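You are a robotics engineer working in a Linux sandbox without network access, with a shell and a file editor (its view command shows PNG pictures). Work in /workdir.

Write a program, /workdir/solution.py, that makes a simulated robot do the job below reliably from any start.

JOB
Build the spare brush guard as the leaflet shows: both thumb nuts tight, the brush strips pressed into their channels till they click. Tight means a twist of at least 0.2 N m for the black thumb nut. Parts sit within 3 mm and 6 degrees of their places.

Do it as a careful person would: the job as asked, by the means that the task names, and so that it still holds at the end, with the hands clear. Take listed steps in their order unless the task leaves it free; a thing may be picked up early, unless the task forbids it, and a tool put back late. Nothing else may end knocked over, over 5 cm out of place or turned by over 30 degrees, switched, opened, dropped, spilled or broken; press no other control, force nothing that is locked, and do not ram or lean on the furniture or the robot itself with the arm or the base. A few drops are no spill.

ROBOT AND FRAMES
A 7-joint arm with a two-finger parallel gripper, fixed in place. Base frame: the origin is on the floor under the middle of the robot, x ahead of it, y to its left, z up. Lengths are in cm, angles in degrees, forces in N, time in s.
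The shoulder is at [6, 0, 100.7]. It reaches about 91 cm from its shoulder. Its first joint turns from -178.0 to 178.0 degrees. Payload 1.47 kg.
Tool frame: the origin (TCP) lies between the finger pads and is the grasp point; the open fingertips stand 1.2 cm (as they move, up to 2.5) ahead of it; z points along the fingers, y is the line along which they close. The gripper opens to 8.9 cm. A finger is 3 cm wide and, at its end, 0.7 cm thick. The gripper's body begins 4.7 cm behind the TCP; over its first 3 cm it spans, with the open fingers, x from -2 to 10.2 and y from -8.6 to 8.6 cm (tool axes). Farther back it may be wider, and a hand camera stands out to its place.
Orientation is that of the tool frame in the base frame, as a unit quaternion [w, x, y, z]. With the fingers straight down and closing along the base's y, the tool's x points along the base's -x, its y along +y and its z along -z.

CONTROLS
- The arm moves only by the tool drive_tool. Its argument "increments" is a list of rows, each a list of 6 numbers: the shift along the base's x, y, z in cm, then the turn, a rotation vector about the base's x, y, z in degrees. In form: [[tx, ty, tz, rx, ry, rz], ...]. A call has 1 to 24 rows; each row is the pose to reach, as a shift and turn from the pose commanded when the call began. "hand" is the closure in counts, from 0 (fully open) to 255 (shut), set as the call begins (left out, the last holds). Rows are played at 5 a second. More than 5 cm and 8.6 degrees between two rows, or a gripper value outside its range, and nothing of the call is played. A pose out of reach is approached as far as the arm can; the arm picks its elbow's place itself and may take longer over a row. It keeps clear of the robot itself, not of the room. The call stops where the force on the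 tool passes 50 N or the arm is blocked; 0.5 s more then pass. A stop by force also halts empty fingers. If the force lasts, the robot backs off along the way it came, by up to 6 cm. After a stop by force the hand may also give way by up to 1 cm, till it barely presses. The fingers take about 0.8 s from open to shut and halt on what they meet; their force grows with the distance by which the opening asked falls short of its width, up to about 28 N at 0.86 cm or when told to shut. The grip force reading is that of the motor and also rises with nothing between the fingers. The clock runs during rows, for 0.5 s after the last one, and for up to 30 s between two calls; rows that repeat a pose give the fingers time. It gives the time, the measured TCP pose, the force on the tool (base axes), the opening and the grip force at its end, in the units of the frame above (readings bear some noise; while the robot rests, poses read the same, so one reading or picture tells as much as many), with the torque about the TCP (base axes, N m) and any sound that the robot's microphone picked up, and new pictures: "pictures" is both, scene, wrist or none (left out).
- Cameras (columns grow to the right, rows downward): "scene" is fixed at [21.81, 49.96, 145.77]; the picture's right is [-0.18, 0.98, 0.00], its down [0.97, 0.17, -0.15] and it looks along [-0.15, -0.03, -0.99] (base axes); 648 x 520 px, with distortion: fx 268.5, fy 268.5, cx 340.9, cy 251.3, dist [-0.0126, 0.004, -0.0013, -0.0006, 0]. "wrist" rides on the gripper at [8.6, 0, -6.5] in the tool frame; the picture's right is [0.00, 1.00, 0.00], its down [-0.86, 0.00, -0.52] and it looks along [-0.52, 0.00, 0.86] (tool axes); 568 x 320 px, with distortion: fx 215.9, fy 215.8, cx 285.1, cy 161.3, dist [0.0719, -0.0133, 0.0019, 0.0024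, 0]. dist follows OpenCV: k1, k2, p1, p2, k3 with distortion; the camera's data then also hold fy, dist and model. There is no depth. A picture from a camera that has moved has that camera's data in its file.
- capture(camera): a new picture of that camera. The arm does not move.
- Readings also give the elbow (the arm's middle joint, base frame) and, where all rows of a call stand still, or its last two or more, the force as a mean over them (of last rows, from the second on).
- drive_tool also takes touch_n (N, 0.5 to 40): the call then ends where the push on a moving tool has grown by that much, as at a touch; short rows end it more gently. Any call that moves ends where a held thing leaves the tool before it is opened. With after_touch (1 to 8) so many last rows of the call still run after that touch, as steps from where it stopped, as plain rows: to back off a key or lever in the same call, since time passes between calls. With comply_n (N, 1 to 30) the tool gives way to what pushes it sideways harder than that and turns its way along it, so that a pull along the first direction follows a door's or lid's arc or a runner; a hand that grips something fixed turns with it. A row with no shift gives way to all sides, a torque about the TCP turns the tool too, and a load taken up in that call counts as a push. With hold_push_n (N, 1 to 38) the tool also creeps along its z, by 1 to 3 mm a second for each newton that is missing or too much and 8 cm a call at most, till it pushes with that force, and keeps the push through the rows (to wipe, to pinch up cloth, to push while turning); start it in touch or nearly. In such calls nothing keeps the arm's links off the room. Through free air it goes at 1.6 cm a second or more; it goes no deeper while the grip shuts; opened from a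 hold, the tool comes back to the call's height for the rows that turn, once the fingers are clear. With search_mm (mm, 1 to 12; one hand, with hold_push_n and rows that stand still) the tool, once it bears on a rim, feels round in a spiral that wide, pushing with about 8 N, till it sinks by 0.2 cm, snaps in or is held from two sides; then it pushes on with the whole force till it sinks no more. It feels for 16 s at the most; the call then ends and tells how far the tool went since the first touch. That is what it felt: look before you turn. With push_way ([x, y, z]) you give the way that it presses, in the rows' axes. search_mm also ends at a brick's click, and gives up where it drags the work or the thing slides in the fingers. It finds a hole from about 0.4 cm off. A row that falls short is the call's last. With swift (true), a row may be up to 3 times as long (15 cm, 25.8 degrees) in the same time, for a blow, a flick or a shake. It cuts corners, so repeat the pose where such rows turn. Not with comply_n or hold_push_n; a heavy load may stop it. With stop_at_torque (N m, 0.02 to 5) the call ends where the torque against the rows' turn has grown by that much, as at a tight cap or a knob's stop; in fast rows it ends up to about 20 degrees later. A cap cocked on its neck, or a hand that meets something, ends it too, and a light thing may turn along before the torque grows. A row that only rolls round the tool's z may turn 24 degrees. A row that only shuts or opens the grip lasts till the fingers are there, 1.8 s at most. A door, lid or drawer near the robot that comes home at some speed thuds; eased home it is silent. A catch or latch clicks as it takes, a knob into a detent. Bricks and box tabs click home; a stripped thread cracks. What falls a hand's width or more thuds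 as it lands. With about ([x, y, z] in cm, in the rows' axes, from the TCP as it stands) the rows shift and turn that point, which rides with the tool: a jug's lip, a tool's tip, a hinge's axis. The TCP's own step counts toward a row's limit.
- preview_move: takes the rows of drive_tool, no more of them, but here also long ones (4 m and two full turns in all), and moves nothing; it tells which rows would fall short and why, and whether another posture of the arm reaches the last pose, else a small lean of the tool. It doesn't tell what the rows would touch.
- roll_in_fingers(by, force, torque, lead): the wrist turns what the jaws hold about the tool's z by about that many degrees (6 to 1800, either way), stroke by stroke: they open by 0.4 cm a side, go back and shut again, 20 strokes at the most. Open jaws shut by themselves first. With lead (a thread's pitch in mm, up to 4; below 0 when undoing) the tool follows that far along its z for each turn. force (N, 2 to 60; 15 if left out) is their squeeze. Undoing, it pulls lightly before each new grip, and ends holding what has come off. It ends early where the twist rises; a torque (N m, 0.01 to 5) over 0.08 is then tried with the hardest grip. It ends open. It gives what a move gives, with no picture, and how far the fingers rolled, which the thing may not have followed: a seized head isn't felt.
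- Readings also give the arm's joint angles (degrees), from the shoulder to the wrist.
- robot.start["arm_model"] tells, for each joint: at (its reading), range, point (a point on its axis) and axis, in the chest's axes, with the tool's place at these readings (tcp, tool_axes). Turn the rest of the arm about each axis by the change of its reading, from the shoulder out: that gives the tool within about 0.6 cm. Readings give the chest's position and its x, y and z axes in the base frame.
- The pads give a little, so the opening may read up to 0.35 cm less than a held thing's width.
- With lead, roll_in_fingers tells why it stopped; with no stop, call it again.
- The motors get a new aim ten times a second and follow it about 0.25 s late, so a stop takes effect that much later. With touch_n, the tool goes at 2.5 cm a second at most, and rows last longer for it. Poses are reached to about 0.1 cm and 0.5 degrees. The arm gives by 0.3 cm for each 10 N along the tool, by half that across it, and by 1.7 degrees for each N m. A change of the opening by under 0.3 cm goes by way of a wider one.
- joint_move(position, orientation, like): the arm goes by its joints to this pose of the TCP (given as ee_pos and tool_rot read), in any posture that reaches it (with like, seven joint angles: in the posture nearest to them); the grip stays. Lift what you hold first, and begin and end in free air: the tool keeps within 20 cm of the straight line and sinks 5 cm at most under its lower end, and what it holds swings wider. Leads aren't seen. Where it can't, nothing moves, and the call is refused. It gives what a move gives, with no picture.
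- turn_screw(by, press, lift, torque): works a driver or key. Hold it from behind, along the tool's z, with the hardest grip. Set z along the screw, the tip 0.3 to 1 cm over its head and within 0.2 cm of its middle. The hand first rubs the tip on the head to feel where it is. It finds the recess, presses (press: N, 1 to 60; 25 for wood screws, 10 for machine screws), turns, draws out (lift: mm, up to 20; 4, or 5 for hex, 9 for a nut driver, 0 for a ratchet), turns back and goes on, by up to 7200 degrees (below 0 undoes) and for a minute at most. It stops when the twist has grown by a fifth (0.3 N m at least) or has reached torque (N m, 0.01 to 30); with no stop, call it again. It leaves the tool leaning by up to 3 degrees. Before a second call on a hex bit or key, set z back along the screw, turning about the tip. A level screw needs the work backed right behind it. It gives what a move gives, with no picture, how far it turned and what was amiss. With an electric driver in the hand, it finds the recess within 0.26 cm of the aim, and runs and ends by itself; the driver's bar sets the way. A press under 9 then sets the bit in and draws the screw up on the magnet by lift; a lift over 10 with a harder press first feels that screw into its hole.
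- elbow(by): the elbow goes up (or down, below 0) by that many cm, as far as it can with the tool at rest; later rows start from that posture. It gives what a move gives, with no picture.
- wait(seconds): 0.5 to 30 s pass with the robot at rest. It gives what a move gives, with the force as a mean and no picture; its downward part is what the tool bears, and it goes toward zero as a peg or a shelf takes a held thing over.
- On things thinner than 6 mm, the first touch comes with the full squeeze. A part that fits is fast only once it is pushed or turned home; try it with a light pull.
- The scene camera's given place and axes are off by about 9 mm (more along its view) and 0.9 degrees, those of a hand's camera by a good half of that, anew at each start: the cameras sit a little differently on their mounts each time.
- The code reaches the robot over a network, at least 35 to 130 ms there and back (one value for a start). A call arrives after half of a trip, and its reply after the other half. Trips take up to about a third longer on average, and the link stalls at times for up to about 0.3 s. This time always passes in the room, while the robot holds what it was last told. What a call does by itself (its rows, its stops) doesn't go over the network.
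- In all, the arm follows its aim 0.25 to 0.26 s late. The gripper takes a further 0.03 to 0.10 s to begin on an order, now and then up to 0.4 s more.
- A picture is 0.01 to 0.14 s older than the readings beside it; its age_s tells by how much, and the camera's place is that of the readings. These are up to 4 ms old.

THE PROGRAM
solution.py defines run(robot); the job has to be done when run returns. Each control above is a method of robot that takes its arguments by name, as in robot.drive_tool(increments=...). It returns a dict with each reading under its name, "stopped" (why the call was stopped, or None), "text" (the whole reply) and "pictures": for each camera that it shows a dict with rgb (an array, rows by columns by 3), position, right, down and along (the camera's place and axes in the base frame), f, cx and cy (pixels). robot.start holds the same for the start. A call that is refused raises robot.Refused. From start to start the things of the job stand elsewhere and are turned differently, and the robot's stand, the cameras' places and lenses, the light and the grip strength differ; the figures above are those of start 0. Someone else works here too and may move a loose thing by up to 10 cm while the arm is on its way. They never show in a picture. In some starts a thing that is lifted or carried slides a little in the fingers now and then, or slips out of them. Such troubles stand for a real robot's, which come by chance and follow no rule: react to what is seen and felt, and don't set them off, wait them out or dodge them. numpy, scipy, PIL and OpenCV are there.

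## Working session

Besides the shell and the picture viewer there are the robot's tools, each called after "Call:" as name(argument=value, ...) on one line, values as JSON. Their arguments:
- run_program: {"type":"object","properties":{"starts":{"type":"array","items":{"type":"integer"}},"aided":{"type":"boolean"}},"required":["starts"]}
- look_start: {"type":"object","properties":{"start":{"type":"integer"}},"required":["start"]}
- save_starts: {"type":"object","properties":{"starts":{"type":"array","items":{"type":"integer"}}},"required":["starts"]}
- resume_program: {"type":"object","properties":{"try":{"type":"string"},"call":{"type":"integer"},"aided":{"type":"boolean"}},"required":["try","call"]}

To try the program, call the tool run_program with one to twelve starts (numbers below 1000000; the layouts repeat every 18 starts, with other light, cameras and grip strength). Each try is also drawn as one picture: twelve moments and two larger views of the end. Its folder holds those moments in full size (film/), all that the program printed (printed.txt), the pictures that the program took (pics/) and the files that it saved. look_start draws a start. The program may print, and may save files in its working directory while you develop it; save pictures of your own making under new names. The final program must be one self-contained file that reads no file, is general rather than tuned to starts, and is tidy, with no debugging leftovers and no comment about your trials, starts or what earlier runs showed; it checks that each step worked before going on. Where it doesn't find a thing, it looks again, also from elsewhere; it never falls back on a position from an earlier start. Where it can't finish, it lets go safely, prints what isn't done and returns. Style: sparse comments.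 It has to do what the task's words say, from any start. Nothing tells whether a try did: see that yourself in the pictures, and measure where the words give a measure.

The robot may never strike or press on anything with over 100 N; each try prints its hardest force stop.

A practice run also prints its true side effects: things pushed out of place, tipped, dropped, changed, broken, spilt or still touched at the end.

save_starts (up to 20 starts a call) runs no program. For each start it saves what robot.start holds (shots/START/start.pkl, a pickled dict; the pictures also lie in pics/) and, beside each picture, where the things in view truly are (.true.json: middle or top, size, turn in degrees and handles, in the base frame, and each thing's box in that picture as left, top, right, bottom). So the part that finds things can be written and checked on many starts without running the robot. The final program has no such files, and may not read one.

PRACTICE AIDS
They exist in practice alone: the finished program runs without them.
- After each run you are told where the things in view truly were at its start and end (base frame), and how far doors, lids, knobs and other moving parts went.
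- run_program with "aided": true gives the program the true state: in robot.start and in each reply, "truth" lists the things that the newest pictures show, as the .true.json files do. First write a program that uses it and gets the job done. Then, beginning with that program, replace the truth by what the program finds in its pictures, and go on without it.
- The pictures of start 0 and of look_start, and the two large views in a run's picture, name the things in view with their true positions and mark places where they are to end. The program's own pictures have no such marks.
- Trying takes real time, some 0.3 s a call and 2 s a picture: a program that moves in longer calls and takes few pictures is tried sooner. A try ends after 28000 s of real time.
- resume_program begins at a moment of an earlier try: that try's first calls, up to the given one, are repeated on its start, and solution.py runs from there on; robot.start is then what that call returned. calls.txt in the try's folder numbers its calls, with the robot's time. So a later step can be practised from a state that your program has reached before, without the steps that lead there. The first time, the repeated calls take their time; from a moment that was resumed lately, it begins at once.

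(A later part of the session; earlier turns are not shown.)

```bash
cd /workdir && cat src/c_hand.py src/d_vision.py
```

```text
# ---------------------------------------------------------------- the arm's shape and reach

DOWN = pose(turn=(180, 0, 0))
CAMERA = np.array([[0, -0.8563, -0.5165, 8.6], [1, 0, 0, 0], [0, -0.5165, 0.8563, -6.5], [0, 0, 0, 1]])


def finger_solids(gap, shut=None):
    """Both fingers with their knuckles, swept from the opening gap to the opening shut."""
    shut = gap if shut is None else shut
    tip, inner, outer = fingertip(shut), shut / 2, gap / 2
    widths = [outer + w for w in (0.75, 1.25, 1.8, 2.5, 3.2)] + [6.2 + 0.27 * gap]
    levels = [tip - d for d in (0, 1.7, 4.0, 4.6, 5.3, 5.85)] + [-9]
    return [box(-1.5, 1.5, side * inner, side * y, z0, z1)
            for y, z1, z0 in zip(widths, levels, levels[1:]) for side in (-1, 1)]


BODY = np.vstack([skin(s, 1.4) for s in (
    box(-2.2, 2.2, -4.7, 4.7, -7.7, -4.5), box(-4.3, 4.3, -5.5, 5.5, -14, -7.4), box(-6, -4, -2, 2, -13.5, -9.2),
    box(7, 10.8, -2.5, 2.5, -10, -4.9), box(4, 9, -2, 2, -14, -9), box(-5, 5, -7, 7, -17, -14))])


def hand_points(gap, shut=None):
    return np.vstack([skin(s, 0.75 if i < 4 else 1.1) for i, s in enumerate(finger_solids(gap, shut))] + [BODY])


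def to_coords(T):
    """Place, lean (a level rotation vector) and yaw, the yaw counted on from the arm's heading."""
    z = T[..., :3, 2]
    lean = unit(np.cross(z, UP)) * np.degrees(np.arccos(np.clip(-z[..., 2:], -1, 1)))
    out = heading(at(T) - SHOULDER)
    yaw = out + wrap(heading((pose(turn=-lean) @ T)[..., :3, 0]) - out)
    return np.concatenate([at(T), lean[..., :2], yaw[..., None]], -1)


def from_coords(q):
    return pose(q[..., :3], q[..., 3:] * [1, 1, 0]) @ spin(q[..., 5]) @ DOWN


def posture(tools):
    """How awkward each pose is with the elbow up (inf: out of reach), and points under the wrist and forearm."""
    x, z = tools[:, :3, 0], tools[:, :3, 2]
    flange = at(tools) - 24.7 * z - SHOULDER
    side = np.zeros_like(z)
    for _ in range(5):
        wrist = flange - 7.6 * side
        far, out = norm(wrist, axis=1), unit(wrist * [1, 1, 0])
        slope = np.arcsin(wrist[:, 2] / far) - np.arccos(np.clip((far ** 2 + 346) / (70.2 * far), -1, 1)) - 0.2225
        forearm = out * np.cos(slope)[:, None] + UP * np.sin(slope)[:, None]
        usual = unit(np.cross(z, np.cross(UP, out)))
        across = forearm - dot(forearm, z)[:, None] * z
        bend = dot(across, usual)
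        side = unit(across + np.maximum(0.25 - bend, 0)[:, None] * usual)
    twist = np.maximum(np.degrees(np.arccos(np.clip(dot(side, x), -1, 1))),
                       abs(to_coords(tools)[:, 5] - heading(at(tools) - SHOULDER)))
    strain = (twist / 120) ** 4 + np.maximum(far - 61.5, 0) ** 2 / 4 + 6 * np.maximum(0.25 - bend, 0)
    fine = (far < 64.4) & (far > 20) & (norm(wrist[:, :2], axis=1) > 14) & (twist < 166)
    axis = np.stack([flange + 5 * z, flange - 4 * z] + [wrist - k * forearm for k in (0, 7, 14)], 1) + SHOULDER
    under = 6.5 * unit(grid((-1, 0, 1), (-1, 0, 1), (-1, -0.01)))
    return np.where(fine, strain, np.inf), (axis[:, :, None] + under).reshape(len(tools), -1, 3)


class Relief:
    """The height of whatever stands on the table, every outline widened by a margin."""
    ORIGIN, SCALE, CELLS = np.array([-30.0, -30.0]), 8, 1100

    def __init__(self, things, margin):
        self.map = np.full((self.CELLS, self.CELLS), TABLE, np.float32)
        solids = [apply(t.pose, corners(s)) for t in things for s in t.kind.solids]
        for points in sorted(solids, key=lambda p: p[:, 2].max()):
            outline = cv2.convexHull(np.int32(np.round((points[:, :2] - self.ORIGIN) * self.SCALE * 16)))
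            top = float(points[:, 2].max())
            cv2.fillConvexPoly(self.map, outline, top, shift=4)
            cv2.polylines(self.map, [outline], True, top, max(1, round(2 * margin * self.SCALE)), shift=4)

    def ground(self):
        """Leaves only what is broad enough to lie on."""
        self.map = cv2.morphologyEx(self.map, cv2.MORPH_OPEN, np.ones((9, 9)))
        return self

    def height(self, points):
        cell = ((points[..., :2] - self.ORIGIN) * self.SCALE + 0.5).astype(np.int32).clip(0, self.CELLS - 1)
        return self.map[cell[..., 1], cell[..., 0]]

    def overlap(self, points):
        """By how much each set of points must rise to be clear."""
        return (self.height(points) - points[..., 2]).max(-1)


def holds(kind, T, reliefs, grips):
    """For each way round and each grip on a part at T: the cost, the tool's pose, the lift that the fingers need."""
    variants = kind.alike
    if kind is SLEEVE:
        variants = np.vstack([variants, variants @ pose((0, 0, 2), (180, 0, 0))])
    tools = (T @ variants[:, None] @ grips).reshape(-1, 4, 4)
    cost, limbs = posture(tools)
    cost += 10 * abs(tools[:, 2, 1])
    cost[(tools[:, 2, 2] > -0.42) | (abs(tools[:, 2, 1]) > 0.35)] = np.inf
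    lift = np.zeros(len(tools))
    points = hand_points(kind.width + 1.0, kind.width)
    for i in np.flatnonzero(np.isfinite(cost)):
        hand = np.vstack([apply(tools[i], points), limbs[i]])
        lift[i] = max(0.0, reliefs[0].overlap(hand) + 0.15)
        cost[i] += sum(weight * (relief.overlap(hand) > lift[i]) for relief, weight in zip(reliefs[1:], (6, 2, 0.7)))
    return [a.reshape(len(variants), -1, *a.shape[1:]) for a in (cost, tools, lift)]
# ---------------------------------------------------------------- seeing

# hue and its tolerance, range of saturation, range of brightness relative to the picture
COLOURS = {"red": (3, 13, 0.42, 1, 0.2, 9), "blue": (218, 14, 0.36, 1, 0.25, 9), "yellow": (47, 8, 0.48, 1, 0.6, 9),
           "wood": (33, 8, 0.3, 1, 0.6, 9), "bristle": (38, 10, 0.38, 1, 0.1, 0.6),
           "metal": (0, 181, 0, 0.36, 0.25, 9), "black": (0, 181, 0, 0.42, 0, 0.75)}


def sample(image, pixels, how=cv2.INTER_LINEAR):
    n = pixels.size // 2
    maps = np.zeros((n // 128 + 1, 128, 2), np.float32)
    maps.reshape(-1, 2)[:n] = pixels.reshape(-1, 2)
    values = cv2.remap(image, maps, None, how).reshape(-1, *image.shape[2:])
    return values[:n].reshape(pixels.shape[:-1] + image.shape[2:])


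def doubled(ways):
    """Directions with their angle doubled, so that opposite ones are the same."""
    return np.c_[ways[:, 0] ** 2 - ways[:, 1] ** 2, 2 * ways.prod(1)]


def blur(image, sigma):
    return cv2.GaussianBlur(image, (0, 0), sigma)


def gradient_products(image):
    dx, dy = (cv2.Sobel(image, cv2.CV_32F, *order, scale=1 / 8) for order in ((1, 0), (0, 1)))
    return (dx * dx).mean(2), (dy * dy).mean(2), (dx * dy).mean(2)


class View:
    """A picture of the wrist camera. mount, shared by all views, corrects the camera's given place."""

    def __init__(self, picture, gap, mount):
        self.rgb = np.float32(picture["rgb"])
        self.focal = np.array([picture["f"], picture.get("fy", picture["f"])])
        self.centre = np.array([picture["cx"], picture["cy"]])
        self.distortion = picture.get("dist", np.zeros(5))
        u, _, v = np.linalg.svd(np.c_[picture["right"], picture["down"], picture["along"]])
        self.given = pose(picture["position"])
        self.given[:3, :3] = u @ v
        self.tool = self.given @ inv(CAMERA)
        self.mount, self.gap = mount, gap
        xx, yy, xy = gradient_products(blur(self.rgb, 0.7))
        self.grain = float(np.sqrt(np.median(xx + yy)))
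        self.ridges = np.dstack([xx - yy, 2 * xy]) / (xx + yy + 3 + 4 * self.grain ** 2)[..., None]
        self.mask_hand(0.7 if np.allclose(mount, np.eye(4)) else 0.1)

    def mask_hand(self, margin):
        self.clear = np.zeros(self.rgb.shape[:2], np.uint8)
        self.clear[5:-5, 5:-5] = 1
        for solid in finger_solids(self.gap)[:-2]:
            pixels = self.project(apply(self.tool, corners(np.add(solid, [0, 0, 0, margin, margin, margin, 0]))))
            cv2.fillConvexPoly(self.clear, cv2.convexHull(np.int32(pixels)), 0)

    @property
    def camera(self):
        return self.given @ self.mount

    def project(self, points):
        camera = self.camera
        local = (points - at(camera)) @ camera[:3, :3]
        flat = local[..., :2] / np.maximum(local[..., 2:], 0.4 * norm(local[..., :2], axis=-1, keepdims=True))
        x, y = flat[..., 0], flat[..., 1]
        k1, k2, p1, p2, k3 = self.distortion
        r = x * x + y * y
        gain = 1 + r * (k1 + r * (k2 + r * k3))
        return self.centre + self.focal * np.stack(
            [x * gain + 2 * p1 * x * y + p2 * (r + 2 * x * x), y * gain + p1 * (r + 2 * y * y) + 2 * p2 * x * y], -1)

    def shows(self, points, blockers=()):
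        eye = at(self.camera)
        seen = sample(self.clear, self.project(points), cv2.INTER_NEAREST) > 0
        for thing in blockers:
            back = inv(thing.pose)
            seen &= ~hidden(apply(back, points), apply(back, eye)[0], thing.kind.solids, -0.03)
        return seen

    def in_line(self, point, radius, things):
        """The things that might hide something near the point."""
        ray = at(self.camera) - point
        return [t for t in things if t.kind not in (LEAFLET, WALL) and norm(
            t.middle - point - ray * np.clip((t.middle - point) @ ray / (ray @ ray), 0, 1)) < radius + t.kind.radius]

    def edges(self, kind, T, blockers=()):
        """The visible edge points of a thing at T, their pixels, normals there, and pixels per shift."""
        eye = apply(inv(T), at(self.camera))[0]
        rays = eye - kind.edges[:, :3]
        one, other = (self.focal[0] * dot(rays, kind.edges[:, i:i + 3]) / dot(rays, rays) for i in (6, 9))
        rows = kind.edges[(one * other < 0) | (np.minimum(one, other) > 3)]
        rows = rows[~hidden(rows[:, :3], eye, kind.solids, -0.06)]
        if len(rows):
            rows = rows[self.shows(apply(T, rows[:, :3]), blockers)]
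        points = apply(T, rows[:, :3])
        pixels = self.project(points[:, None] + 0.01 * np.eye(4, 3, -1))
        slopes = (pixels[:, 1:] - pixels[:, :1]) / 0.01
        along = unit(np.einsum("ni,nij->nj", rotate(T, rows[:, 3:6]), slopes))
        return points, pixels[:, 0], along[:, ::-1] * [-1, 1], slopes

    def evidence(self, kind, T, shifts, blockers=()):
        """For each shift of a thing at T, how much the picture's edges speak for it."""
        points, pixels, normals, slopes = self.edges(kind, T, blockers)
        if not len(points):
            return np.zeros(len(shifts))
        ridges = sample(self.ridges, pixels[:, None] + shifts @ slopes)
        return np.einsum("nsj,nj->s", ridges, doubled(normals)) - 0.3 * len(points)

    def nearest_edges(self, pixels, normals, reach):
        """How far along its normal each pixel is from an edge that runs the same way; nan if there is none."""
        steps = span(reach + 1.5, 0.5)
        line = pixels[:, None] + normals[:, None] * steps[:, None]
        along = 0.9 * (normals[:, ::-1] * [-1, 1])[:, None]
        left, right = (sample(self.rgb, line + side * along, cv2.INTER_CUBIC) for side in (-1, 1))
        profile = (left + right) / 2
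        across = norm(profile[:, 3:] - profile[:, :-3], axis=2) / 2.6
        skew = norm((left - right)[:, 2:-3] + (left - right)[:, 3:-2], axis=2) / 6.2
        before, peak, after = across[:, :-2], across[:, 1:-1], across[:, 2:]
        places = steps[2:-3] + 0.25 + 0.25 * (before - after) / np.minimum(before - 2 * peak + after, -1e-6)
        valid = (peak >= before) & (peak > after) & (peak > 1.2 + 2 * self.grain) & (peak > 1.5 * skew)
        best = (valid * np.sqrt(peak) / (1 + (places / reach) ** 2)).argmax(1)[:, None]
        return np.take_along_axis(np.where(valid, places, np.nan), best, 1)[:, 0]

    def colour(self, name):
        hue, saturation, value = cv2.split(cv2.cvtColor(blur(self.rgb, 0.8), cv2.COLOR_RGB2HSV))
        middle, width, palest, fullest, darkest, brightest = COLOURS[name]
        value = value / np.percentile(value, 85)
        return np.float32((abs(wrap(hue - middle)) < width) & (palest <= saturation) & (saturation <= fullest)
                          & (darkest <= value) & (value <= brightest))

    def roundness(self, points):
        """How much the picture looks like the outline of a small lump round each point."""
        rays = unit(points - at(self.camera))
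        across = unit(np.cross(rays, self.camera[:3, 1]))
        centres = self.project(points)
        axes = np.stack([self.project(points + a) - centres for a in (across, np.cross(rays, across))], 1)
        ridges, total = blur(self.ridges, 1.0), 0
        for way in circle(1, sides=12):
            arms = way @ axes
            total += np.max([dot(sample(ridges, centres + r * arms), doubled(unit(arms))) for r in (0.9, 1.1, 1.3)], 0)
        return total / 12


def freedom(level=0.0, height=0.0, tilt=0.0, yaw=0.0):
    """How far a thing may be from its estimate: columns of shifts and turns along the base's axes."""
    return np.diag([level, level, height, tilt, tilt, yaw]).astype(float)


def fit(things, views, freedoms, others=(), reaches=(3, 2, 1.5, 1.5), calibrate=False):
    """Moves the things, and perhaps the camera's mount, till their edges match the pictures.

    Gives for each thing the share of its visible edge points that match, and their number."""
    n = 6 * len(things)
    moved = np.zeros(n + 6)
    blockers = [[v.in_line(t.middle, t.kind.radius, [o for o in others if o is not t]) for v in views] for t in things]
    for reach in reaches:
        rows, misses, owners, counts = [np.zeros((0, n + 6))], [[]], [[]], np.zeros(len(things))
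        for (i, thing), (k, view) in itertools.product(enumerate(things), enumerate(views)):
            points, pixels, normals, slopes = view.edges(thing.kind, thing.pose, blockers[i][k])
            if not len(points):
                continue
            miss = view.nearest_edges(pixels, normals, reach)
            pull = np.einsum("nij,nj->ni", slopes, normals)
            row = np.zeros((len(points), n + 6))
            row[:, 6 * i:6 * i + 6] = np.c_[pull, np.radians(np.cross(points - at(thing.pose), pull))] @ freedoms[i]
            if calibrate:
                axes = view.camera[:3, :3]
                row[:, n:] = -np.c_[pull @ axes, np.radians(np.cross(points - at(view.camera), pull)) @ axes]
            found = np.isfinite(miss)
            rows.append(row[found])
            misses.append(miss[found])
            owners.append(np.full(found.sum(), i))
            counts[i] += len(points)
        rows, misses, owners = np.vstack(rows), np.concatenate(misses), np.concatenate(owners)
        step = np.zeros(n + 6)
        for scale in (1, 0.5, 0.3, 0.3):
            weighted = rows.T / (1 + ((misses - rows @ step) / (scale * reach)) ** 2)
            step = np.linalg.solve(weighted @ rows + np.eye(n + 6), weighted @ misses - moved)
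        moved += step
        for i, thing in enumerate(things):
            thing.pose = nudged(thing.pose, *np.split(freedoms[i] @ step[6 * i:6 * i + 6], 2))
        if calibrate:
            views[0].mount[:] = views[0].mount @ pose(*np.split(step[n:], 2))
    hits = np.bincount(owners[abs(misses - rows @ step) < 0.9].astype(int), minlength=len(things))
    return hits / np.maximum(counts, 1), counts
```

```bash
cd /workdir && cat src/e_finding.py src/f_arm.py
```

```text
# ---------------------------------------------------------------- finding things

WIDE = (8, 6, 4, 3, 2, 1.5)


def patches(kind, views):
    """Places where the pictures show the kind's colour, those of the right size first."""
    axis = np.arange(-25, 100, 0.3)
    found = []
    for view, rest in itertools.product(views, kind.rests):
        points = grid(axis, axis, [TABLE + apply(rest, kind.mark)[0, 2]]).reshape(len(axis), -1, 3)
        mask = sample(view.colour(kind.colour) * view.clear, view.project(points)) > 0.5
        _, _, stats, centres = cv2.connectedComponentsWithStats(np.uint8(mask))
        found += zip(abs(np.log(0.09 * stats[1:, 4] / kind.mark_area)), axis[0] + 0.3 * centres[1:, ::-1])
    return thinned([place for misfit, place in sorted(found, key=lambda f: f[0]) if misfit < 1.3], 0.8 + kind.radius / 8)


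def lumps(views, things, area):
    """Places where something small and roundish may lie, the likeliest first."""
    low, high = area.min(0), area.max(0)
    points = grid(np.arange(low[0], high[0], 0.3), np.arange(low[1], high[1], 0.3), [0])
    points[:, 2] = Relief(things, 0).ground().height(points) + 1
    points = points[(points[:, 2] < TABLE + 5.8) & (beyond(area, points) < 0)]
    total, weight = np.zeros((2, len(points)))
    for view in views:
        seen = view.shows(points, [t for t in things if t.kind in STRIPS])
        total[seen] += view.roundness(points[seen])
        weight += seen
    score = total / (weight + 0.7)
    return thinned(points[np.argsort(-score)[:min(3000, (score > 0.17).sum())], :2], 1.4)


def thinned(places, apart):
    kept = []
    for place in places:
        if not kept or norm(kept - place, axis=1).min() > apart:
            kept.append(place)
    return kept


def best_views(views, point, things, number):
    useful = [v for v in views if v.shows(point + grid((-0.7, 0.7), (-0.7, 0.7), [0.5]), v.in_line(point, 1, things)).any()]
    return sorted(useful, key=lambda v: norm(at(v.camera) - point))[:number]


def colour_share(thing, views, things):
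    colour, points = thing.kind.swatch
    points, others = apply(thing.pose, points), [t for t in things if t is not thing]
    seen = [v.project(points[v.shows(points, v.in_line(points.mean(0), 5, others))]) for v in views]
    hits = np.concatenate([sample(v.colour(colour), pixels) for v, pixels in zip(views, seen)])
    return hits.sum() / (len(hits) + 2)


def likeness(thing, views, things, leeway, reaches=(3, 2, 1.5, 1.5)):
    """Fits the thing to the pictures and tells how well they show it, from 0 to 1."""
    (share,), (count,) = fit([thing], views, [leeway], things, reaches)
    if thing.kind.swatch:
        share = min(share + 0.25, colour_share(thing, views, things))
    return share * count / (count + 3)


def recognise(kinds, place, ground, views, things):
    """The thing that best explains what the pictures show at a place, its likeness and the weight of evidence."""
    views = best_views(views, np.r_[place, ground + kinds[0].mark[2]], things, 4)
    guesses = []
    for kind in kinds:
        reach = span(min(0.6 + kind.radius / 5, 3.5), 0.15 if kind.round else 0.25)
        shifts = grid(reach, reach, [0])
        blockers = [v.in_line(np.r_[place, ground + 1], kind.radius, things) for v in views]
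        for rest in kind.rests:
            upright = kind.round and abs(rest[2, 2]) > 0.99
            for yaw in np.arange(0, 360, 360 if upright else np.clip(40 / kind.radius, 3, 22.5)):
                T = spin(yaw) @ rest
                T = pose(np.r_[place - apply(T, kind.mark)[0, :2], ground]) @ T
                score = sum((v.evidence(kind, T, shifts, b) for v, b in zip(views, blockers)), np.zeros(len(shifts)))
                guesses.append((score.max(), Thing(kind, pose(shifts[score.argmax()]) @ T)))
    guesses.sort(key=lambda guess: -guess[0])
    reaches = (3, 2, 1.5, 1.5) if kinds[0].round else WIDE
    found = [(thing, likeness(thing, views, things, freedom(0.5, yaw=8), reaches), weight) for weight, thing in guesses[:4]]
    return max(found, key=lambda f: f[1])


def in_pockets(board):
    return [Thing(kind, board.pose @ pose((*pocket[2:], 0.6))) for kind, pocket in zip(STRIPS, POCKETS)]


def turned_right(board, views, things):
    """The board is nearly square; the strips in its pockets tell which way round it lies."""
    def merit(guess):
        outline = likeness(guess, views, things, freedom(0.5, yaw=2), WIDE)
        return outline + sum(colour_share(strip, views, things) for strip in in_pockets(guess))
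    return max((Thing(BOARD, board.pose @ spin(angle)) for angle in (0, 90, 180, 270)), key=merit)
# ---------------------------------------------------------------- moving

class Arm:
    """The robot's controls, in terms of poses."""

    def __init__(self, robot):
        self.robot = robot
        self.read(robot.start)
        self.aim = self.tool

    def read(self, reply):
        w, x, y, z = reply["tool_rot"]
        self.reply = reply
        self.tool = pose(reply["ee_pos"], Rotation.from_quat([x, y, z, w]).as_rotvec(degrees=True))
        self.gap = reply["finger_gap"]
        self.joints = reply["joint angles"]

    def drive(self, poses, gap=None, picture=False, **options):
        """Plays the poses as rows and tells why they were stopped, or None."""
        poses = np.reshape(poses, (-1, 4, 4))
        if gap is not None:
            options["hand"] = int(np.clip(round(255 * (1 - gap / 8.89)), 0, 255))
        for first in range(0, len(poses), 24):
            part = poses[first:first + 24]
            rows = np.c_[at(part) - at(self.aim), turn_of(part @ inv(self.aim))]
            if picture and first + 24 >= len(poses):
                options["pictures"] = "wrist"
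            self.read(self.robot.drive_tool(increments=np.round(rows, 4).tolist(), **options))
            stopped = self.reply["stopped"] or ("out of reach" if "out of reach" in self.reply["text"] else None)
            yielded = "hold_push_n" in options or "comply_n" in options
            self.aim = self.tool if stopped or yielded else part[-1]
            if stopped:
                return stopped
        return None

    def line(self, goal, step, start=None, turn=8.0):
        """Evenly spaced poses up to the goal."""
        start = self.aim if start is None else start
        shift, rotation = at(goal) - at(start), turn_of(goal @ inv(start))
        n = max(1, int(np.ceil(max(norm(shift) / step, norm(rotation) / turn) - 1e-6)))
        share = np.arange(1, n + 1)[:, None] / n
        return nudged(start, share * shift, share * rotation)

    def glide(self, goal, step, **options):
        """Goes straight to the goal, allowing for how far the tool now stands off its aim."""
        return self.drive(self.line(nudged(goal, at(self.aim) - at(self.tool), turn_of(self.aim @ inv(self.tool))), step), **options)

    def rise(self, height, step=1.0, **options):
        return self.drive(self.line(raised(self.aim, height), step), **options)

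    def follow(self, path, step, **options):
        """Follows a path given in coordinates, gently at both ends."""
        moves = np.diff(path, axis=0)
        effort = np.maximum(norm(moves[:, :3], axis=1) / step, (norm(moves[:, 3:5], axis=1) + abs(moves[:, 5])) / 8.4)
        clock = np.r_[0, np.cumsum(effort + 1e-9)]
        pace = np.r_[0.5, np.ones(max(0, int(np.ceil(clock[-1] - 1.3)))), 0.55, 0.2, 0.05]
        times = np.cumsum(pace) / pace.sum() * clock[-1] if clock[-1] > 0.05 else clock[-1:]
        return self.drive(from_coords(np.stack([np.interp(times, clock, c) for c in path.T], 1)), **options)

    def forward(self, joints):
        """The tool's pose for rows of joint angles."""
        model, chest = self.robot.start["arm_model"], self.robot.start["chest position"]
        T = pose(chest)
        for point, axis, angle in zip(model["point"], model["axis"], (joints - np.array(model["at"])).T):
            T = T @ pose(point, np.outer(angle, axis)) @ pose(np.negative(point))
        end = pose(model["tcp"])
        end[:3, :3] = np.transpose(model["tool_axes"])
        return T @ end

    def joints_for(self, goal):
        """Joint angles that reach the goal with the elbow up."""
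        out = heading(at(goal) - SHOULDER)
        rest = np.array([out, 15, 0, 115, 0, 50, out - to_coords(goal)[5]])
        freedom = np.array([1, 1, 0.1, 1, 0.5, 1, 1])
        joints = rest.copy()
        for _ in range(30):
            T = self.forward(joints + np.vstack([np.zeros(7), np.diag(freedom)]))
            jacobian = np.c_[at(T[1:]) - at(T[0]), turn_of(T[1:] @ inv(T[0]))].T
            error = np.r_[at(goal) - at(T[0]), turn_of(goal @ inv(T[0]))]
            pull = 0.3 * (rest - joints) / freedom
            step = pull + np.linalg.pinv(jacobian) @ (error - jacobian @ pull)
            joints += freedom * step / max(1, abs(step).max() / 20)
        return joints

    def swing(self, goal, joints):
        x, y, z, w = Rotation.from_matrix(goal[:3, :3]).as_quat().tolist()
        try:
            self.read(self.robot.joint_move(position=at(goal).tolist(), orientation=[w, x, y, z], like=joints.tolist()))
        except self.robot.Refused:
            return
        self.aim = self.tool if self.reply["stopped"] else goal
```

```bash
cd /workdir && cat src/g_bench.py src/h_scout.py
```

```text
# ---------------------------------------------------------------- the bench: what lies where, and ways through it

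Plan = collections.namedtuple("Plan", "cost part tool grip stop")


class Bench:
    def __init__(self, robot):
        self.arm = Arm(robot)
        self.mount = np.eye(4)
        self.things = []
        self.held, self.in_hand = None, None
        self.area = None

    def all(self, kind):
        return [t for t in self.things if t.kind is kind]

    def relief(self, margin, without=None):
        return Relief([t for t in self.things if t is not without and t is not self.held], margin)

    def reliefs(self, without):
        return [self.relief(margin, without) for margin in (0.15, 0.45, 0.9, 1.6)]

    def snapshot(self):
        return View(self.arm.reply["pictures"]["wrist"], self.arm.gap, self.mount)

    def route(self, goal, points, margin):
        a, b = to_coords(self.arm.aim), to_coords(goal)
        twist = a[5] - heading(a[:3] - SHOULDER)
        if abs(twist) > 120 and twist * self.arm.joints[6] > 0:
            a[5] -= 360 * np.sign(twist)
        if norm(b[:2] - a[:2]) < 0.3 and norm(b[3:] - a[3:]) < 2:
            return np.array([a, b])
        relief = self.relief(margin)
        options = []
        for bulge in np.vstack([(0, 0), circle(6, sides=8), circle(13, sides=8)]):
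            length = norm(b[:2] - a[:2]) + 2 * norm(bulge)
            t = np.linspace(0, 1, 3 + int(max(length / 1.2, norm(b[3:] - a[3:]) / 5)))[:, None]
            path = a + t * (b - a)
            path[:, :2] += 4 * t * (1 - t) * bulge
            tools = from_coords(path)
            lift = margin + np.maximum(relief.overlap(apply(tools, points)), relief.overlap(posture(tools)[1]))
            need = np.minimum(np.maximum.accumulate(path[:, 2] + lift), np.maximum.accumulate((path[:, 2] + lift)[::-1])[::-1])
            apart = np.maximum(abs(np.subtract.outer(range(len(t)), range(len(t)))) - 2, 0)
            path[:, 2] = np.maximum(path[:, 2], (need - apart).max(1))
            path = np.vstack([a, path, b])
            steps = norm(np.diff(path[:, :3], axis=0) * [1, 1, 1.5], axis=1)
            cost = steps.sum() + np.minimum(posture(from_coords(path))[0], 300).mean() * 3
            if self.held:
                lowest = apply(from_coords(path[1:]) @ self.in_hand, self.held.kind.middle)[:, 0]
                cost += steps @ (np.maximum(lowest[:, 2] - TABLE - 3, 0) / 3 + 2 * np.maximum(beyond(self.area, lowest), 0))
            options.append((cost, path))
            if cost < 1.1 * norm((b - a)[:3] * [1, 1, 1.5]) + 12:
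                break
        return min(options, key=lambda option: option[0])[1]

    def outline(self, gap=None):
        """Points on the hand, while it goes to this opening, and on what it holds."""
        gap = gap or self.arm.gap
        points = hand_points(max(self.arm.gap, gap), min(self.arm.gap, gap))
        return np.vstack([points, apply(self.in_hand, self.held.kind.skin)]) if self.held else points

    def swing_over(self, goal, points):
        """Goes by the joints to a place over the goal, which also puts the elbow back up."""
        arm, relief = self.arm, self.relief(2.5)
        share = np.linspace(0, 1, 25)[:, None]
        ends = [arm.aim, goal]
        lifts = np.array([max(0.0, relief.overlap(apply(T, points)) + 2.6) for T in ends])
        for _ in range(4):
            start, end = raised(np.array(ends), lifts)
            if not np.isfinite(posture(end[None])[0][0]):
                return
            if lifts[0] > 0.3:
                if arm.drive(arm.line(start, 3.0)):
                    return
                ends[0], lifts[0] = start, 0
            joints = arm.joints_for(end)
            overlap = relief.overlap(apply(arm.forward(arm.joints + share * (joints - arm.joints)), points)) + 2.0
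            if overlap.max() <= 0:
                return arm.swing(end, joints)
            worst = share[overlap.argmax(), 0]
            lifts += min(overlap.max() + 1, 6) * np.minimum([2 - 2 * worst, 2 * worst], 1)

    def travel(self, goal, gap=None, picture=True):
        arm, points = self.arm, self.outline(gap)
        far = norm(at(goal)[:2] - at(arm.aim)[:2]) > 5 or norm(turn_of(goal @ inv(arm.aim))) > 25
        if far and not self.held:
            self.swing_over(goal, points)
        lift = self.relief(0.8).overlap(apply(arm.aim, points)) + 0.5
        if gap and abs(gap - arm.gap) > 0.2 and lift > 0:
            arm.drive(arm.line(raised(arm.aim, lift), 2.0))
        for _ in range(2):
            path = self.route(goal, points, 1.3 if self.held else 2.0)
            stopped = arm.follow(path, 2.0 if self.held else 4.0, gap=gap, picture=picture)
            if not stopped:
                return self.snapshot() if picture else None
            if stopped != "out of reach":
                break
            self.swing_over(goal, points)
        raise Trouble(f"the arm was stopped on its way: {stopped}")

    def look(self, target, distance, twist=None, tilt=10.0):
        """Looks at the target from above; twist is where the camera should stand, 0 being the far side."""
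        target = np.asarray(target, float)
        out = heading(target - SHOULDER)
        if twist is None:
            twist = to_coords(self.arm.aim)[5] - out
        twists, tilts, further = grid(np.arange(-150, 151, 10), tilt + span(30, 10), (0, 4, 9)).T
        tools = spin(out + twists) @ DOWN @ pose(turn=np.outer(20 - tilts, (0, 1, 0)))
        sight = np.array([-np.sin(np.radians(20)), 0, np.cos(np.radians(20))])
        ahead = at(CAMERA) + np.outer(distance + further, sight)
        tools = pose(target - rotate(tools, ahead[:, None])[:, 0]) @ tools
        strain, limbs = posture(tools)
        cost = strain / 2 + abs(twists - twist) / 25 + abs(tilts - tilt) / 10 + further / 3
        gap = None if self.held else 8.9
        points, relief = self.outline(gap), self.relief(2.5)
        for i in np.argsort(cost)[:np.isfinite(cost).sum()]:
            hand = np.vstack([apply(tools[i], points), limbs[i]])
            if relief.overlap(hand) < -2.6 and hand[:, 2].min() > TABLE + 9:
                return self.travel(tools[i], gap)
        raise Trouble("there is no room to look")

    def free_spots(self, part):
        """Level, roomy places to put a part down, the best first."""
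        low, high, radius = self.area.min(0), self.area.max(0), part.kind.radius
        places = grid(np.arange(low[0], high[0]), np.arange(low[1], high[1]))
        ground = self.relief(0, part).height(places[:, None] + circle(radius + 0.5)).min(1)
        rises = [self.relief(radius + margin, part).height(places) - ground for margin in (1, 3, 7, 12)]
        cost = (np.minimum(rises, 8).T @ (50, 2, 0.5, 0.3) + abs(norm(places - SHOULDER[:2], axis=1) - 52) / 5
                + norm(places - part.middle[:2], axis=1) / 15 + np.maximum(beyond(self.area, places) + 5, 0) ** 2 / 3)
        order = np.argsort(cost)[:150]
        return thinned(np.c_[places, ground][order], 5)[:3]

    def plan(self, part, goal, thorough=True):
        """How to take a part to its goal; where no one grip serves, by way of a stop to grip it anew."""
        kind, reliefs = part.kind, self.reliefs(part)
        chosen = kind.grip_costs < (np.inf if thorough else 4)

        def ease(T):
            cost, tools, lift = holds(kind, T, reliefs, kind.grips[chosen])
            take = np.where(lift > 0, np.inf, cost) + kind.grip_costs[chosen]
            put = np.where(lift > (0.65 if kind.round else 0.15), np.inf, cost + 8 * lift)
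            return take, put.min(0), tools

        tips = (0, -7, 7) if kind in STRIPS and thorough else (0,)
        takes, _, tools = zip(*(ease(part.pose @ pose(turn=(tip, 0, 0))) for tip in tips))
        take, tools = np.vstack([t + abs(tip) / 2 for t, tip in zip(takes, tips)]), np.vstack(tools)
        stops, onward = [None], ease(goal)[1][None]
        for spot in self.free_spots(part) if thorough else ():
            if (take + onward.min(0)).min() < (25 if len(stops) == 1 else 90):
                break
            out = heading(spot - SHOULDER)
            rests = [pose(spot) @ spin(out + yaw) @ rest for rest in kind.rests[:3 if kind.round else 1]
                     for yaw in ((0,) if kind.round and abs(rest[2, 2]) > 0.99 else range(0, 360, 60))]
            takes, puts = np.array([(t.min(0), p + 15) for t, p, _ in map(ease, rests)]).swapaxes(0, 1)
            via = onward
            for _ in range(3):
                via = np.vstack([onward, puts + (takes + via.min(0)).min(1, keepdims=True)])
            stops, onward = stops + rests, via
        cost = take + onward.min(0)
        best = np.unravel_index(cost.argmin(), cost.shape)
        return Plan(cost[best], part, tools[best], kind.grips[chosen][best[1]], stops[onward[:, best[1]].argmin()])
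# ---------------------------------------------------------------- keeping track of the things

class Scout(Bench):
    def missing(self, kind):
        return kind.number - len(self.all(kind))

    def add(self, thing, score):
        if score < (0.52 if thing.kind.width else 0.45) or any(norm(t.middle - thing.middle) < 1.5 for t in self.things if t.kind.width):
            return
        self.things.append(thing)
        if thing.kind is LEAFLET:
            self.things.append(Thing(WALL, thing.pose))
        points = apply(thing.pose, thing.kind.hull)
        self.area = hull_of(points if self.area is None else np.vstack([self.area, points[:, :2]]))

    def add_best(self, found, views):
        for thing, score, weight in sorted(found, key=lambda f: -f[2]):
            if weight > 0 and self.missing(thing.kind):
                self.add(turned_right(thing, views, self.things) if thing.kind is BOARD else thing, score)

    def discover(self, views, kinds=KINDS):
        """Adds what the pictures show of the missing things."""
        for kind in kinds:
            for strip in [strip for board in self.all(BOARD) for strip in in_pockets(board)]:
                if strip.kind is kind and self.missing(kind):
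                    self.add(strip, likeness(strip, views, self.things, freedom(), [1.5]))
            if kind.colour and self.missing(kind):
                ground = self.relief(0).ground()
                places = [p for p in patches(kind, views) if ground.height(p) < TABLE + 5
                          and norm(p - SHOULDER[:2]) < 95 and (self.area is None or beyond(self.area, p) < 35)]
                found = [recognise([kind], p, ground.height(p), views, self.things) for p in places[:5]]
                self.add_best(found, views)
        small = [kind for kind in kinds if kind.round and self.missing(kind)]
        if small:
            ground = self.relief(0).ground()
            places = lumps(views, self.things, hull_of((self.area[:, None] + circle(13)).reshape(-1, 2)))
            places = [p for p in places if all(norm(t.middle[:2] - p) > 1.6 for t in self.things if t.kind.round)]
            found = [recognise([SLEEVE, NUT], p, ground.height(p), views, self.things) for p in places[:14]]
            self.add_best(found, views)

    def overview(self, headings):
        if abs(heading(at(self.arm.tool) - SHOULDER) - headings[-1]) < np.ptp(headings) / 2:
            headings = headings[::-1]
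        return [self.travel(pose(SHOULDER) @ spin(h) @ pose((45, 0, 11)) @ DOWN @ pose(turn=(0, 37, 0)), 8.9)
                for h in headings]

    def survey(self):
        """Finds the things, and the camera's true mount from pictures of the foot plate."""
        for headings in ((20, 45, 70), (5, 30, 55, 80), (-10, 15, 40, 65, 90)):
            self.things, self.area, self.mount[:] = [], None, np.eye(4)
            views = self.overview(headings)
            for view in np.roll(views, -(len(views) // 2)):
                self.discover([view], [LEAFLET, PLATE])
            if self.missing(LEAFLET) or self.missing(PLATE):
                continue
            plate = self.all(PLATE)[0]
            close = [self.look(at(plate.pose) + UP, 21, *way) for way in ((40, -20), (115, 20), (-20, 5), (-115, 20))]
            views += close
            fit([plate], views, [freedom(2, 0.05, 0, 5)], self.things, (12, 9, 6, 4, 3, 2, 1.5, 1.5), calibrate=True)
            if min(likeness(plate, [view], self.things, freedom(), [1.5]) for view in close) > 0.6:
                break
        else:
            raise Trouble("the foot plate and the leaflet were not found")
        leaflet = self.all(LEAFLET)[0]
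        likeness(leaflet, views, self.things, freedom(1, yaw=3), WIDE)
        self.all(WALL)[0].pose = leaflet.pose
        self.discover(views, [BOARD, CARRIER, PAN])
        for board in self.all(BOARD):
            views += [self.look(apply(board.pose, place)[0], 26, *way)
                      for place, *way in (((-5, -7, 0), -20, -10), ((10, 0, 0), -70, 10), ((0, 13, 0), -40, 0))]
            likeness(board, views, self.things, freedom(0.5, yaw=2))
        self.discover(views)

    def still_there(self, thing, views):
        """Brings the thing's pose up to date if the pictures show it about where it was."""
        before = thing.pose
        if thing.kind in STRIPS and any(norm(at(strip.pose) - at(before)) < 0.5
                                        for board in self.all(BOARD) for strip in in_pockets(board)):
            return colour_share(thing, views, self.things) > 0.5
        leeway = freedom(0.5, yaw=0 if thing.kind.round and abs(before[2, 2]) > 0.99 else 4)
        tries = []
        for reaches in ((3, 2, 1.5, 1.5), WIDE):
            tries.append((likeness(thing, views, self.things, leeway, reaches), thing.pose))
            thing.pose = before
        score, best = max(tries, key=lambda t: t[0])
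        if score > 0.48:
            thing.pose = best
        return score > 0.48

    def locate_guard(self, views):
        """Brings the foot plate and all that is built on it up to date; tells whether it was seen."""
        guard = self.all(PLATE) + [t for t in self.things if t.seat]
        top = next((t for t in guard if t.kind is CARRIER), guard[0])
        before = top.pose
        if not self.still_there(top, views):
            others = [t for t in self.things if t not in guard]
            found = [recognise([top.kind], p, before[2, 3], views, others) for p in patches(top.kind, views)[:3]]
            found = [(weight, thing.pose) for thing, score, weight in found if score > 0.5 and weight > 15]
            if not found:
                return False
            top.pose = max(found, key=lambda f: f[0])[1]
        for thing in guard:
            if thing is not top:
                thing.pose = top.pose @ inv(before) @ thing.pose
        return True

    def rescan(self, place):
        """Looks at a place from three sides, forgets what has gone from there and adds what is new."""
        views = [self.look((*place[:2], TABLE + 1), 28, *way) for way in ((-70, 10), (0, -15), (70, 10))]
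        self.locate_guard(views)
        for thing in [t for t in self.things if (t.kind.width or t.kind is BOARD) and not t.seat]:
            near = best_views(views, thing.middle, [t for t in self.things if t is not thing], 3)
            if near and norm(thing.middle[:2] - place[:2]) < 15 and not self.still_there(thing, near):
                self.things.remove(thing)
        self.discover(views)

    def search(self, kind):
        """Looks over the whole table, nearest places first, till one more of the kind is found."""
        low, high = self.area.min(0), self.area.max(0)
        places = grid(np.arange(low[0], high[0], 2), np.arange(low[1], high[1], 2))
        places = places[beyond(self.area, places) < -3]
        lacking = self.missing(kind)
        for place in thinned(places[np.argsort(norm(places - at(self.arm.tool)[:2], axis=1))], 17):
            self.rescan(place)
            if self.missing(kind) < lacking:
                return
        raise Trouble(f"a {kind.name} was not found")
```

```bash
cd /workdir && cat src/i_builder.py dev/recorder.py dev/ed.py
```

```text
# ---------------------------------------------------------------- the job

class Builder(Scout):
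    def __init__(self, robot):
        super().__init__(robot)
        self.done = []

    def goal(self, seat):
        return raised(self.all(PLATE)[0].pose @ seat.pose, seat.loose)

    def choose(self, parts, seat):
        for thorough in (False, True):
            plan = min((self.plan(part, self.goal(seat), thorough) for part in parts), key=lambda p: p.cost)
            if plan.cost < 9:
                break
        if not np.isfinite(plan.cost):
            raise Trouble(f"there is no way to grip the {seat.kind.name}")
        return plan

    def check_grip(self):
        if not -0.4 < self.arm.gap - self.held.kind.width < 0.3:
            raise Trouble(f"the {self.held.kind.name} is not in the fingers")

    def pick(self, plan, seat):
        arm, part = self.arm, plan.part
        opening = part.kind.width + 2.5
        for _ in range(3):
            before = part.pose
            rise = max(4.0, self.relief(0.5).overlap(apply(plan.tool, hand_points(opening, 0))) + 1.5)
            if not self.still_there(part, [self.travel(raised(plan.tool, rise), opening)]):
                raise Trouble(f"the {part.kind.name} is not where it was")
            if abs(apply(part.pose, part.kind.hull) - apply(before, part.kind.hull)).max() < 0.3:
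                break
            plan = self.choose([part], seat)
        else:
            raise Trouble(f"the {part.kind.name} does not lie still")
        tool = part.pose @ inv(before) @ plan.tool
        if (arm.drive(arm.line(raised(tool, 1.8), 0.5), part.kind.width + 1.0, touch_n=4)
                or arm.glide(tool, 0.3, touch_n=4)):
            raise Trouble(f"the fingers met something beside the {part.kind.name}")
        arm.drive(arm.aim, 0)
        self.held, self.in_hand = part, pose(at(inv(arm.tool) @ tool) * [1, 0, 1]) @ inv(plan.grip)
        self.check_grip()
        arm.rise(2.0, 0.7)
        self.check_grip()
        return plan

    def see_in_hand(self, view):
        """Measures how the held part has slid or swung between the pads."""
        part, (x, y, z) = self.held, view.tool[:3, :3].T
        part.pose = view.tool @ self.in_hand
        lever = at(part.pose) - at(view.tool) - z * (fingertip(part.kind.width) - 0.5)
        loose = 0.0 if part.kind.round else 1.0
        shifts = [np.r_[way, 0, 0, 0] for way in (0.03 * x, 0.05 * y, 0.3 * UP)]
        turns = [np.r_[np.cross(np.radians(way), lever), way] for way in (2 * loose * x, 2 * y, loose * z)]
        score = likeness(part, [view], self.things, np.transpose(shifts + turns), (6, 4, 3, 2, 1.5))
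        if score > 0.5:
            self.in_hand = inv(view.tool) @ part.pose
        part.pose = view.tool @ self.in_hand

    def tool_for(self, target):
        """The tool's pose that puts the held part at the target, and how far above it the fingers have to stop."""
        cost, tools, lift = (a[:, 0] for a in holds(self.held.kind, target, self.reliefs(self.held), inv(self.in_hand)[None]))
        cost = cost + 8 * lift + norm(turn_of(tools @ inv(self.arm.aim)), axis=1) / 60
        best = cost.argmin()
        if not np.isfinite(cost[best]) or lift[best] > 0.9:
            raise Trouble(f"there is no room to put the {self.held.kind.name} down")
        return tools[best], lift[best]

    def let_go(self, T, seat=None):
        part, self.held = self.held, None
        part.pose, part.seat = T, seat
        self.arm.drive(self.arm.aim, part.kind.width + 1.0)
        self.arm.rise(3.0)

    def put_down(self, target):
        tool, lift = self.tool_for(target)
        self.see_in_hand(self.travel(raised(tool, lift + 1.5)))
        self.check_grip()
        tool, lift = self.tool_for(target)
        self.travel(raised(tool, lift + 1.0), picture=False)
        self.arm.glide(raised(tool, lift), 0.15, touch_n=2.5)
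        self.let_go(target)

    def line_up(self, seat):
        """Brings the held part over its seat; gives the tool's pose for the seat and the lift that the fingers need."""
        tool, _ = self.tool_for(self.goal(seat))
        way_round = inv(self.goal(seat)) @ tool @ self.in_hand
        for _ in range(3):
            view = self.travel(raised(tool, seat.entry - seat.loose + 1.3))
            self.check_grip()
            self.see_in_hand(view)
            if not self.locate_guard([view]):
                raise Trouble("the foot plate is not where it was")
            before, tool = tool, self.goal(seat) @ way_round @ inv(self.in_hand)
            if norm(at(tool) - at(before)) < 0.6 and norm(turn_of(tool @ inv(before))) < 4:
                points = hand_points(seat.kind.width + 1.0, seat.kind.width)
                return tool, max(0.0, self.relief(0.15).overlap(apply(tool, points)) + 0.1)
        raise Trouble(f"the {seat.kind.name} could not be lined up")

    def insert(self, seat):
        arm, clicks = self.arm, seat.kind in STRIPS
        tool, lift = self.line_up(seat)
        entry = seat.entry - seat.loose

        def short():
            return at(arm.tool)[2] - at(tool)[2] - lift

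        touched = (arm.drive(arm.line(raised(tool, entry + 0.4), 0.3), touch_n=3)
                   or arm.glide(raised(tool, max(entry - 0.4, lift)), 0.12, touch_n=2.5)
                   or arm.drive(arm.line(raised(arm.aim, -short() - (0 if lift else 0.15)), 0.2), touch_n=3))
        self.check_grip()
        if clicks or (touched and short() > 0.25):
            arm.drive([arm.aim] * 3, hold_push_n=25 if clicks else 8, search_mm=4, push_way=[0, 0, -1])
            self.check_grip()
        if not (arm.reply.get("heard") if clicks else short() < 0.3):
            arm.rise(entry + 1.0 - short(), 0.4)
            raise Trouble(f"the {seat.kind.name} did not go home")
        self.let_go(self.goal(seat), seat)

    def tighten(self, nut):
        """Turns the nut down stroke by stroke, within the room that the hand has, till it is tight."""
        arm, opening = self.arm, NUT.width + 0.9
        for _ in range(12):
            centre = at(self.goal(nut.seat)) + UP * (1.05 - nut.seat.loose + fingertip(NUT.width))
            yaws = heading(centre - SHOULDER) + span(140, 5)
            tools = pose(centre) @ spin(yaws) @ DOWN
            strain, limbs = posture(tools)
            points = hand_points(opening, NUT.width)
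            clear = np.isfinite(strain) & (self.relief(0.1, nut).overlap(apply(tools, points)) < 0)
            for high in (limbs, apply(tools, points[points[:, 2] < 0])):
                clear &= self.relief(0.6, nut).overlap(high) < 0
            stroke = max(np.split(yaws[clear], np.flatnonzero(np.diff(yaws[clear]) > 6) + 1), key=len)
            if len(stroke) < 4:
                raise Trouble("there is no room to turn the thumb nut")
            self.locate_guard([self.travel(pose(centre + 3.5 * UP) @ spin(stroke[-1]) @ DOWN, opening)])
            centre[:2] = at(self.goal(nut.seat))[:2]
            start, sweep = pose(centre) @ spin(stroke[-1]) @ DOWN, np.ptp(stroke)
            if arm.drive(arm.line(raised(start, 1.6), 0.5), touch_n=4) or arm.glide(start, 0.3, touch_n=4):
                raise Trouble("the fingers met something beside the thumb nut")
            start = arm.aim
            ahead, back = (np.linspace(0, sweep, int(np.ceil(sweep / step)) + 1) for step in (12, 23))
            for _ in range(int(np.ceil(900 / sweep))):
                idle = arm.reply["moment"][2]
                arm.drive(start, 0)
                if abs(arm.gap - NUT.width) > 0.35:
                    raise Trouble("the thumb nut is not on its stud")
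                stopped = arm.drive(start @ spin(ahead[1:]), stop_at_torque=0.3)
                twist = arm.reply["moment"][2] - idle
                arm.drive(arm.aim, opening)
                if stopped:
                    break
                arm.drive(start @ spin(back[-2::-1]))
            arm.rise(3.5)
            if twist > 0.25:
                nut.pose = self.all(PLATE)[0].pose @ nut.seat.pose
                return
        raise Trouble("the thumb nut does not get tight")

    def inspect(self, parts):
        """Measures from two sides whether the parts sit in their places."""
        middle = np.mean([part.middle for part in parts], 0)
        views = [self.look(middle, 20, *way) for way in ((-50, 25), (50, 25))]
        if not self.locate_guard(views):
            raise Trouble("the foot plate is not where it was")
        for part in parts:
            part.pose = wanted = self.all(PLATE)[0].pose @ part.seat.pose
            score = likeness(part, views, self.things, freedom(0.2, 0.3, 2, 0 if part.kind.round else 2), (5, 3, 2, 1.5))
            off, turned = norm(part.middle - apply(wanted, part.kind.middle)), norm(turn_of(part.pose @ inv(wanted)))
            self.note("inspect", part.kind.name, score, part.middle - apply(wanted, part.kind.middle)[0], turned)
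            part.pose = wanted
            if score < 0.5 or off > 0.3 or turned > 6:
                part.seat = None
                raise Trouble(f"the {part.kind.name} does not sit in its place")

    def fill(self, seat):
        """Takes the next step toward filling the seat."""
        part = next((t for t in self.things if t.seat is seat), None)
        loose = [t for t in self.all(seat.kind) if not t.seat]
        if part:
            if part.kind is NUT:
                self.tighten(part)
            self.inspect([part])
            self.done.append(seat)
        elif self.held:
            self.insert(seat)
        elif loose:
            plan = self.pick(self.choose(loose, seat), seat)
            if plan.stop is not None:
                self.put_down(plan.stop)
        else:
            self.search(seat.kind)

    def recover(self, regrip):
        arm, part = self.arm, self.held
        if part and -0.4 < arm.gap - part.kind.width < 0.3:
            if not regrip:
                return
            part.pose = arm.tool @ self.in_hand
            self.put_down(pose(self.free_spots(part)[0]) @ spin(heading(part.pose[:3, 0])))
        elif part:
            self.let_go(part.pose)
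            self.things.remove(part)
        else:
            arm.rise(2.0)
        self.rescan(at(arm.tool))

    def build(self):
        self.survey()
        for seat in SEATS:
            failures = 0
            while seat not in self.done:
                try:
                    self.fill(seat)
                except Trouble:
                    failures += 1
                    if failures > 3:
                        raise
                    self.recover(regrip=failures % 3 == 0)
import pickle as _pk, time as _time
np.set_printoptions(precision=2, suppress=True, linewidth=170)
_ALL = KINDS + (WALL,)
class Recorder:
    def __init__(s, robot):
        s.r = robot; s.start = robot.start; s.Refused = robot.Refused; s.log = []
        s.keep('start', {}, robot.start)
    def keep(s, name, kw, o):
        o = dict(o); o['note'] = None
        o['pictures'] = {k: v for k, v in o['pictures'].items() if k == 'wrist'}
        s.log.append((name, kw, o))
    def __getattr__(s, name):
        def call(**kw):
            o = getattr(s.r, name)(**kw); s.keep(name, kw, o); return o
        return call
def _fmt(a):
    return f'{a:.2f}' if isinstance(a, (float, np.floating)) else str(a)
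class Traced(Builder):
    states = []
    def note(s, *a):
        line = f"{len(s.arm.robot.log) - 1} t{s.arm.reply['time']:.0f} " + ' '.join(map(_fmt, a))
        open('notes.txt', 'a').write(line + '\n')
        if a[0] == 'TROUBLE': print(line)
    def state(s, tag):
        s.states.append(dict(tag=tag, call=len(s.arm.robot.log) - 1, mount=s.mount.copy(), area=s.area, aim=s.arm.aim, in_hand=s.in_hand,
            held=s.things.index(s.held) if s.held else None, done=[SEATS.index(d) for d in s.done],
            things=[(_ALL.index(t.kind), t.pose, SEATS.index(t.seat) if t.seat else None) for t in s.things]))
    def restore(s, st):
        s.mount[:] = st['mount']; s.area = st['area']; s.arm.aim = st['aim']; s.in_hand = st['in_hand']; s.done = [SEATS[i] for i in st['done']]; s.things = []
        for k, T, seat in st['things']:
            s.things.append(Thing(_ALL[k], T)); s.things[-1].seat = None if seat is None else SEATS[seat]
        s.held = None if st['held'] is None else s.things[st['held']]
    def snapshot(s):
        s.state('view'); return super().snapshot()
    def fill(s, seat):
        s.state('fill'); s.note('fill', SEATS.index(seat))
        try: return super().fill(seat)
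        except Trouble as e: s.note('TROUBLE', e); raise
    def add(s, t, q):
        n = len(s.things); super().add(t, q)
        if len(s.things) > n and s.arm.reply['time'] > 50: s.note('found', t.kind.name, q, t.middle, t.pose[:3, 2])
    def choose(s, parts, seat):
        p = super().choose(parts, seat)
        s.note('plan', p.part.kind.name, p.cost, to_coords(p.tool), 'stop', None if p.stop is None else (at(p.stop), p.stop[:3, 2])); return p
    def see_in_hand(s, view):
        a = s.in_hand; super().see_in_hand(view); m = s.held.kind.middle
        s.note(' in hand', (apply(s.in_hand, m) - apply(a, m))[0], turn_of(s.in_hand @ inv(a)), fit([s.held], [view], [freedom()], s.things, [1.5]))
    def still_there(s, t, views):
        a = t.middle; r = super().still_there(t, views)
        q, n = fit([t], views, [freedom()], s.things, [1.5]); s.note(' there', t.kind.name, r, (t.middle - a)[:2], q[0], int(n[0])); return r
RESUME = None
def run(robot):
    r = Recorder(robot); t0 = _time.time()
    if RESUME: r.start = {**RESUME['start'], **r.start}
    b = Traced(r)
    if RESUME: b.restore(RESUME); b.survey = lambda: None
    try: b.build()
    except Trouble as e: print('GAVE UP', e)
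    finally:
        _pk.dump(r.log, open('log.pkl', 'wb')); _pk.dump(b.states, open('states.pkl', 'wb'))
        print('done', len(b.done), 'real', round(_time.time() - t0), 'cpu', round(_time.process_time()))
def sub(f,*pairs):
    f='/workdir/'+(f if '/' in f else [g for g in __import__('glob').glob('src/'+f+'_*',root_dir='/workdir')][0]); s=open(f).read()
    for a,b in zip(pairs[::2],pairs[1::2]):
        if isinstance(a,tuple):
            i=s.index(a[0]); j=s.index(a[1],i) if a[1] else len(s); s=s[:i]+b+s[j:]
        else:
            assert s.count(a)==1,(s.count(a),a); s=s.replace(a,b)
    open(f,'w').write(s)
```

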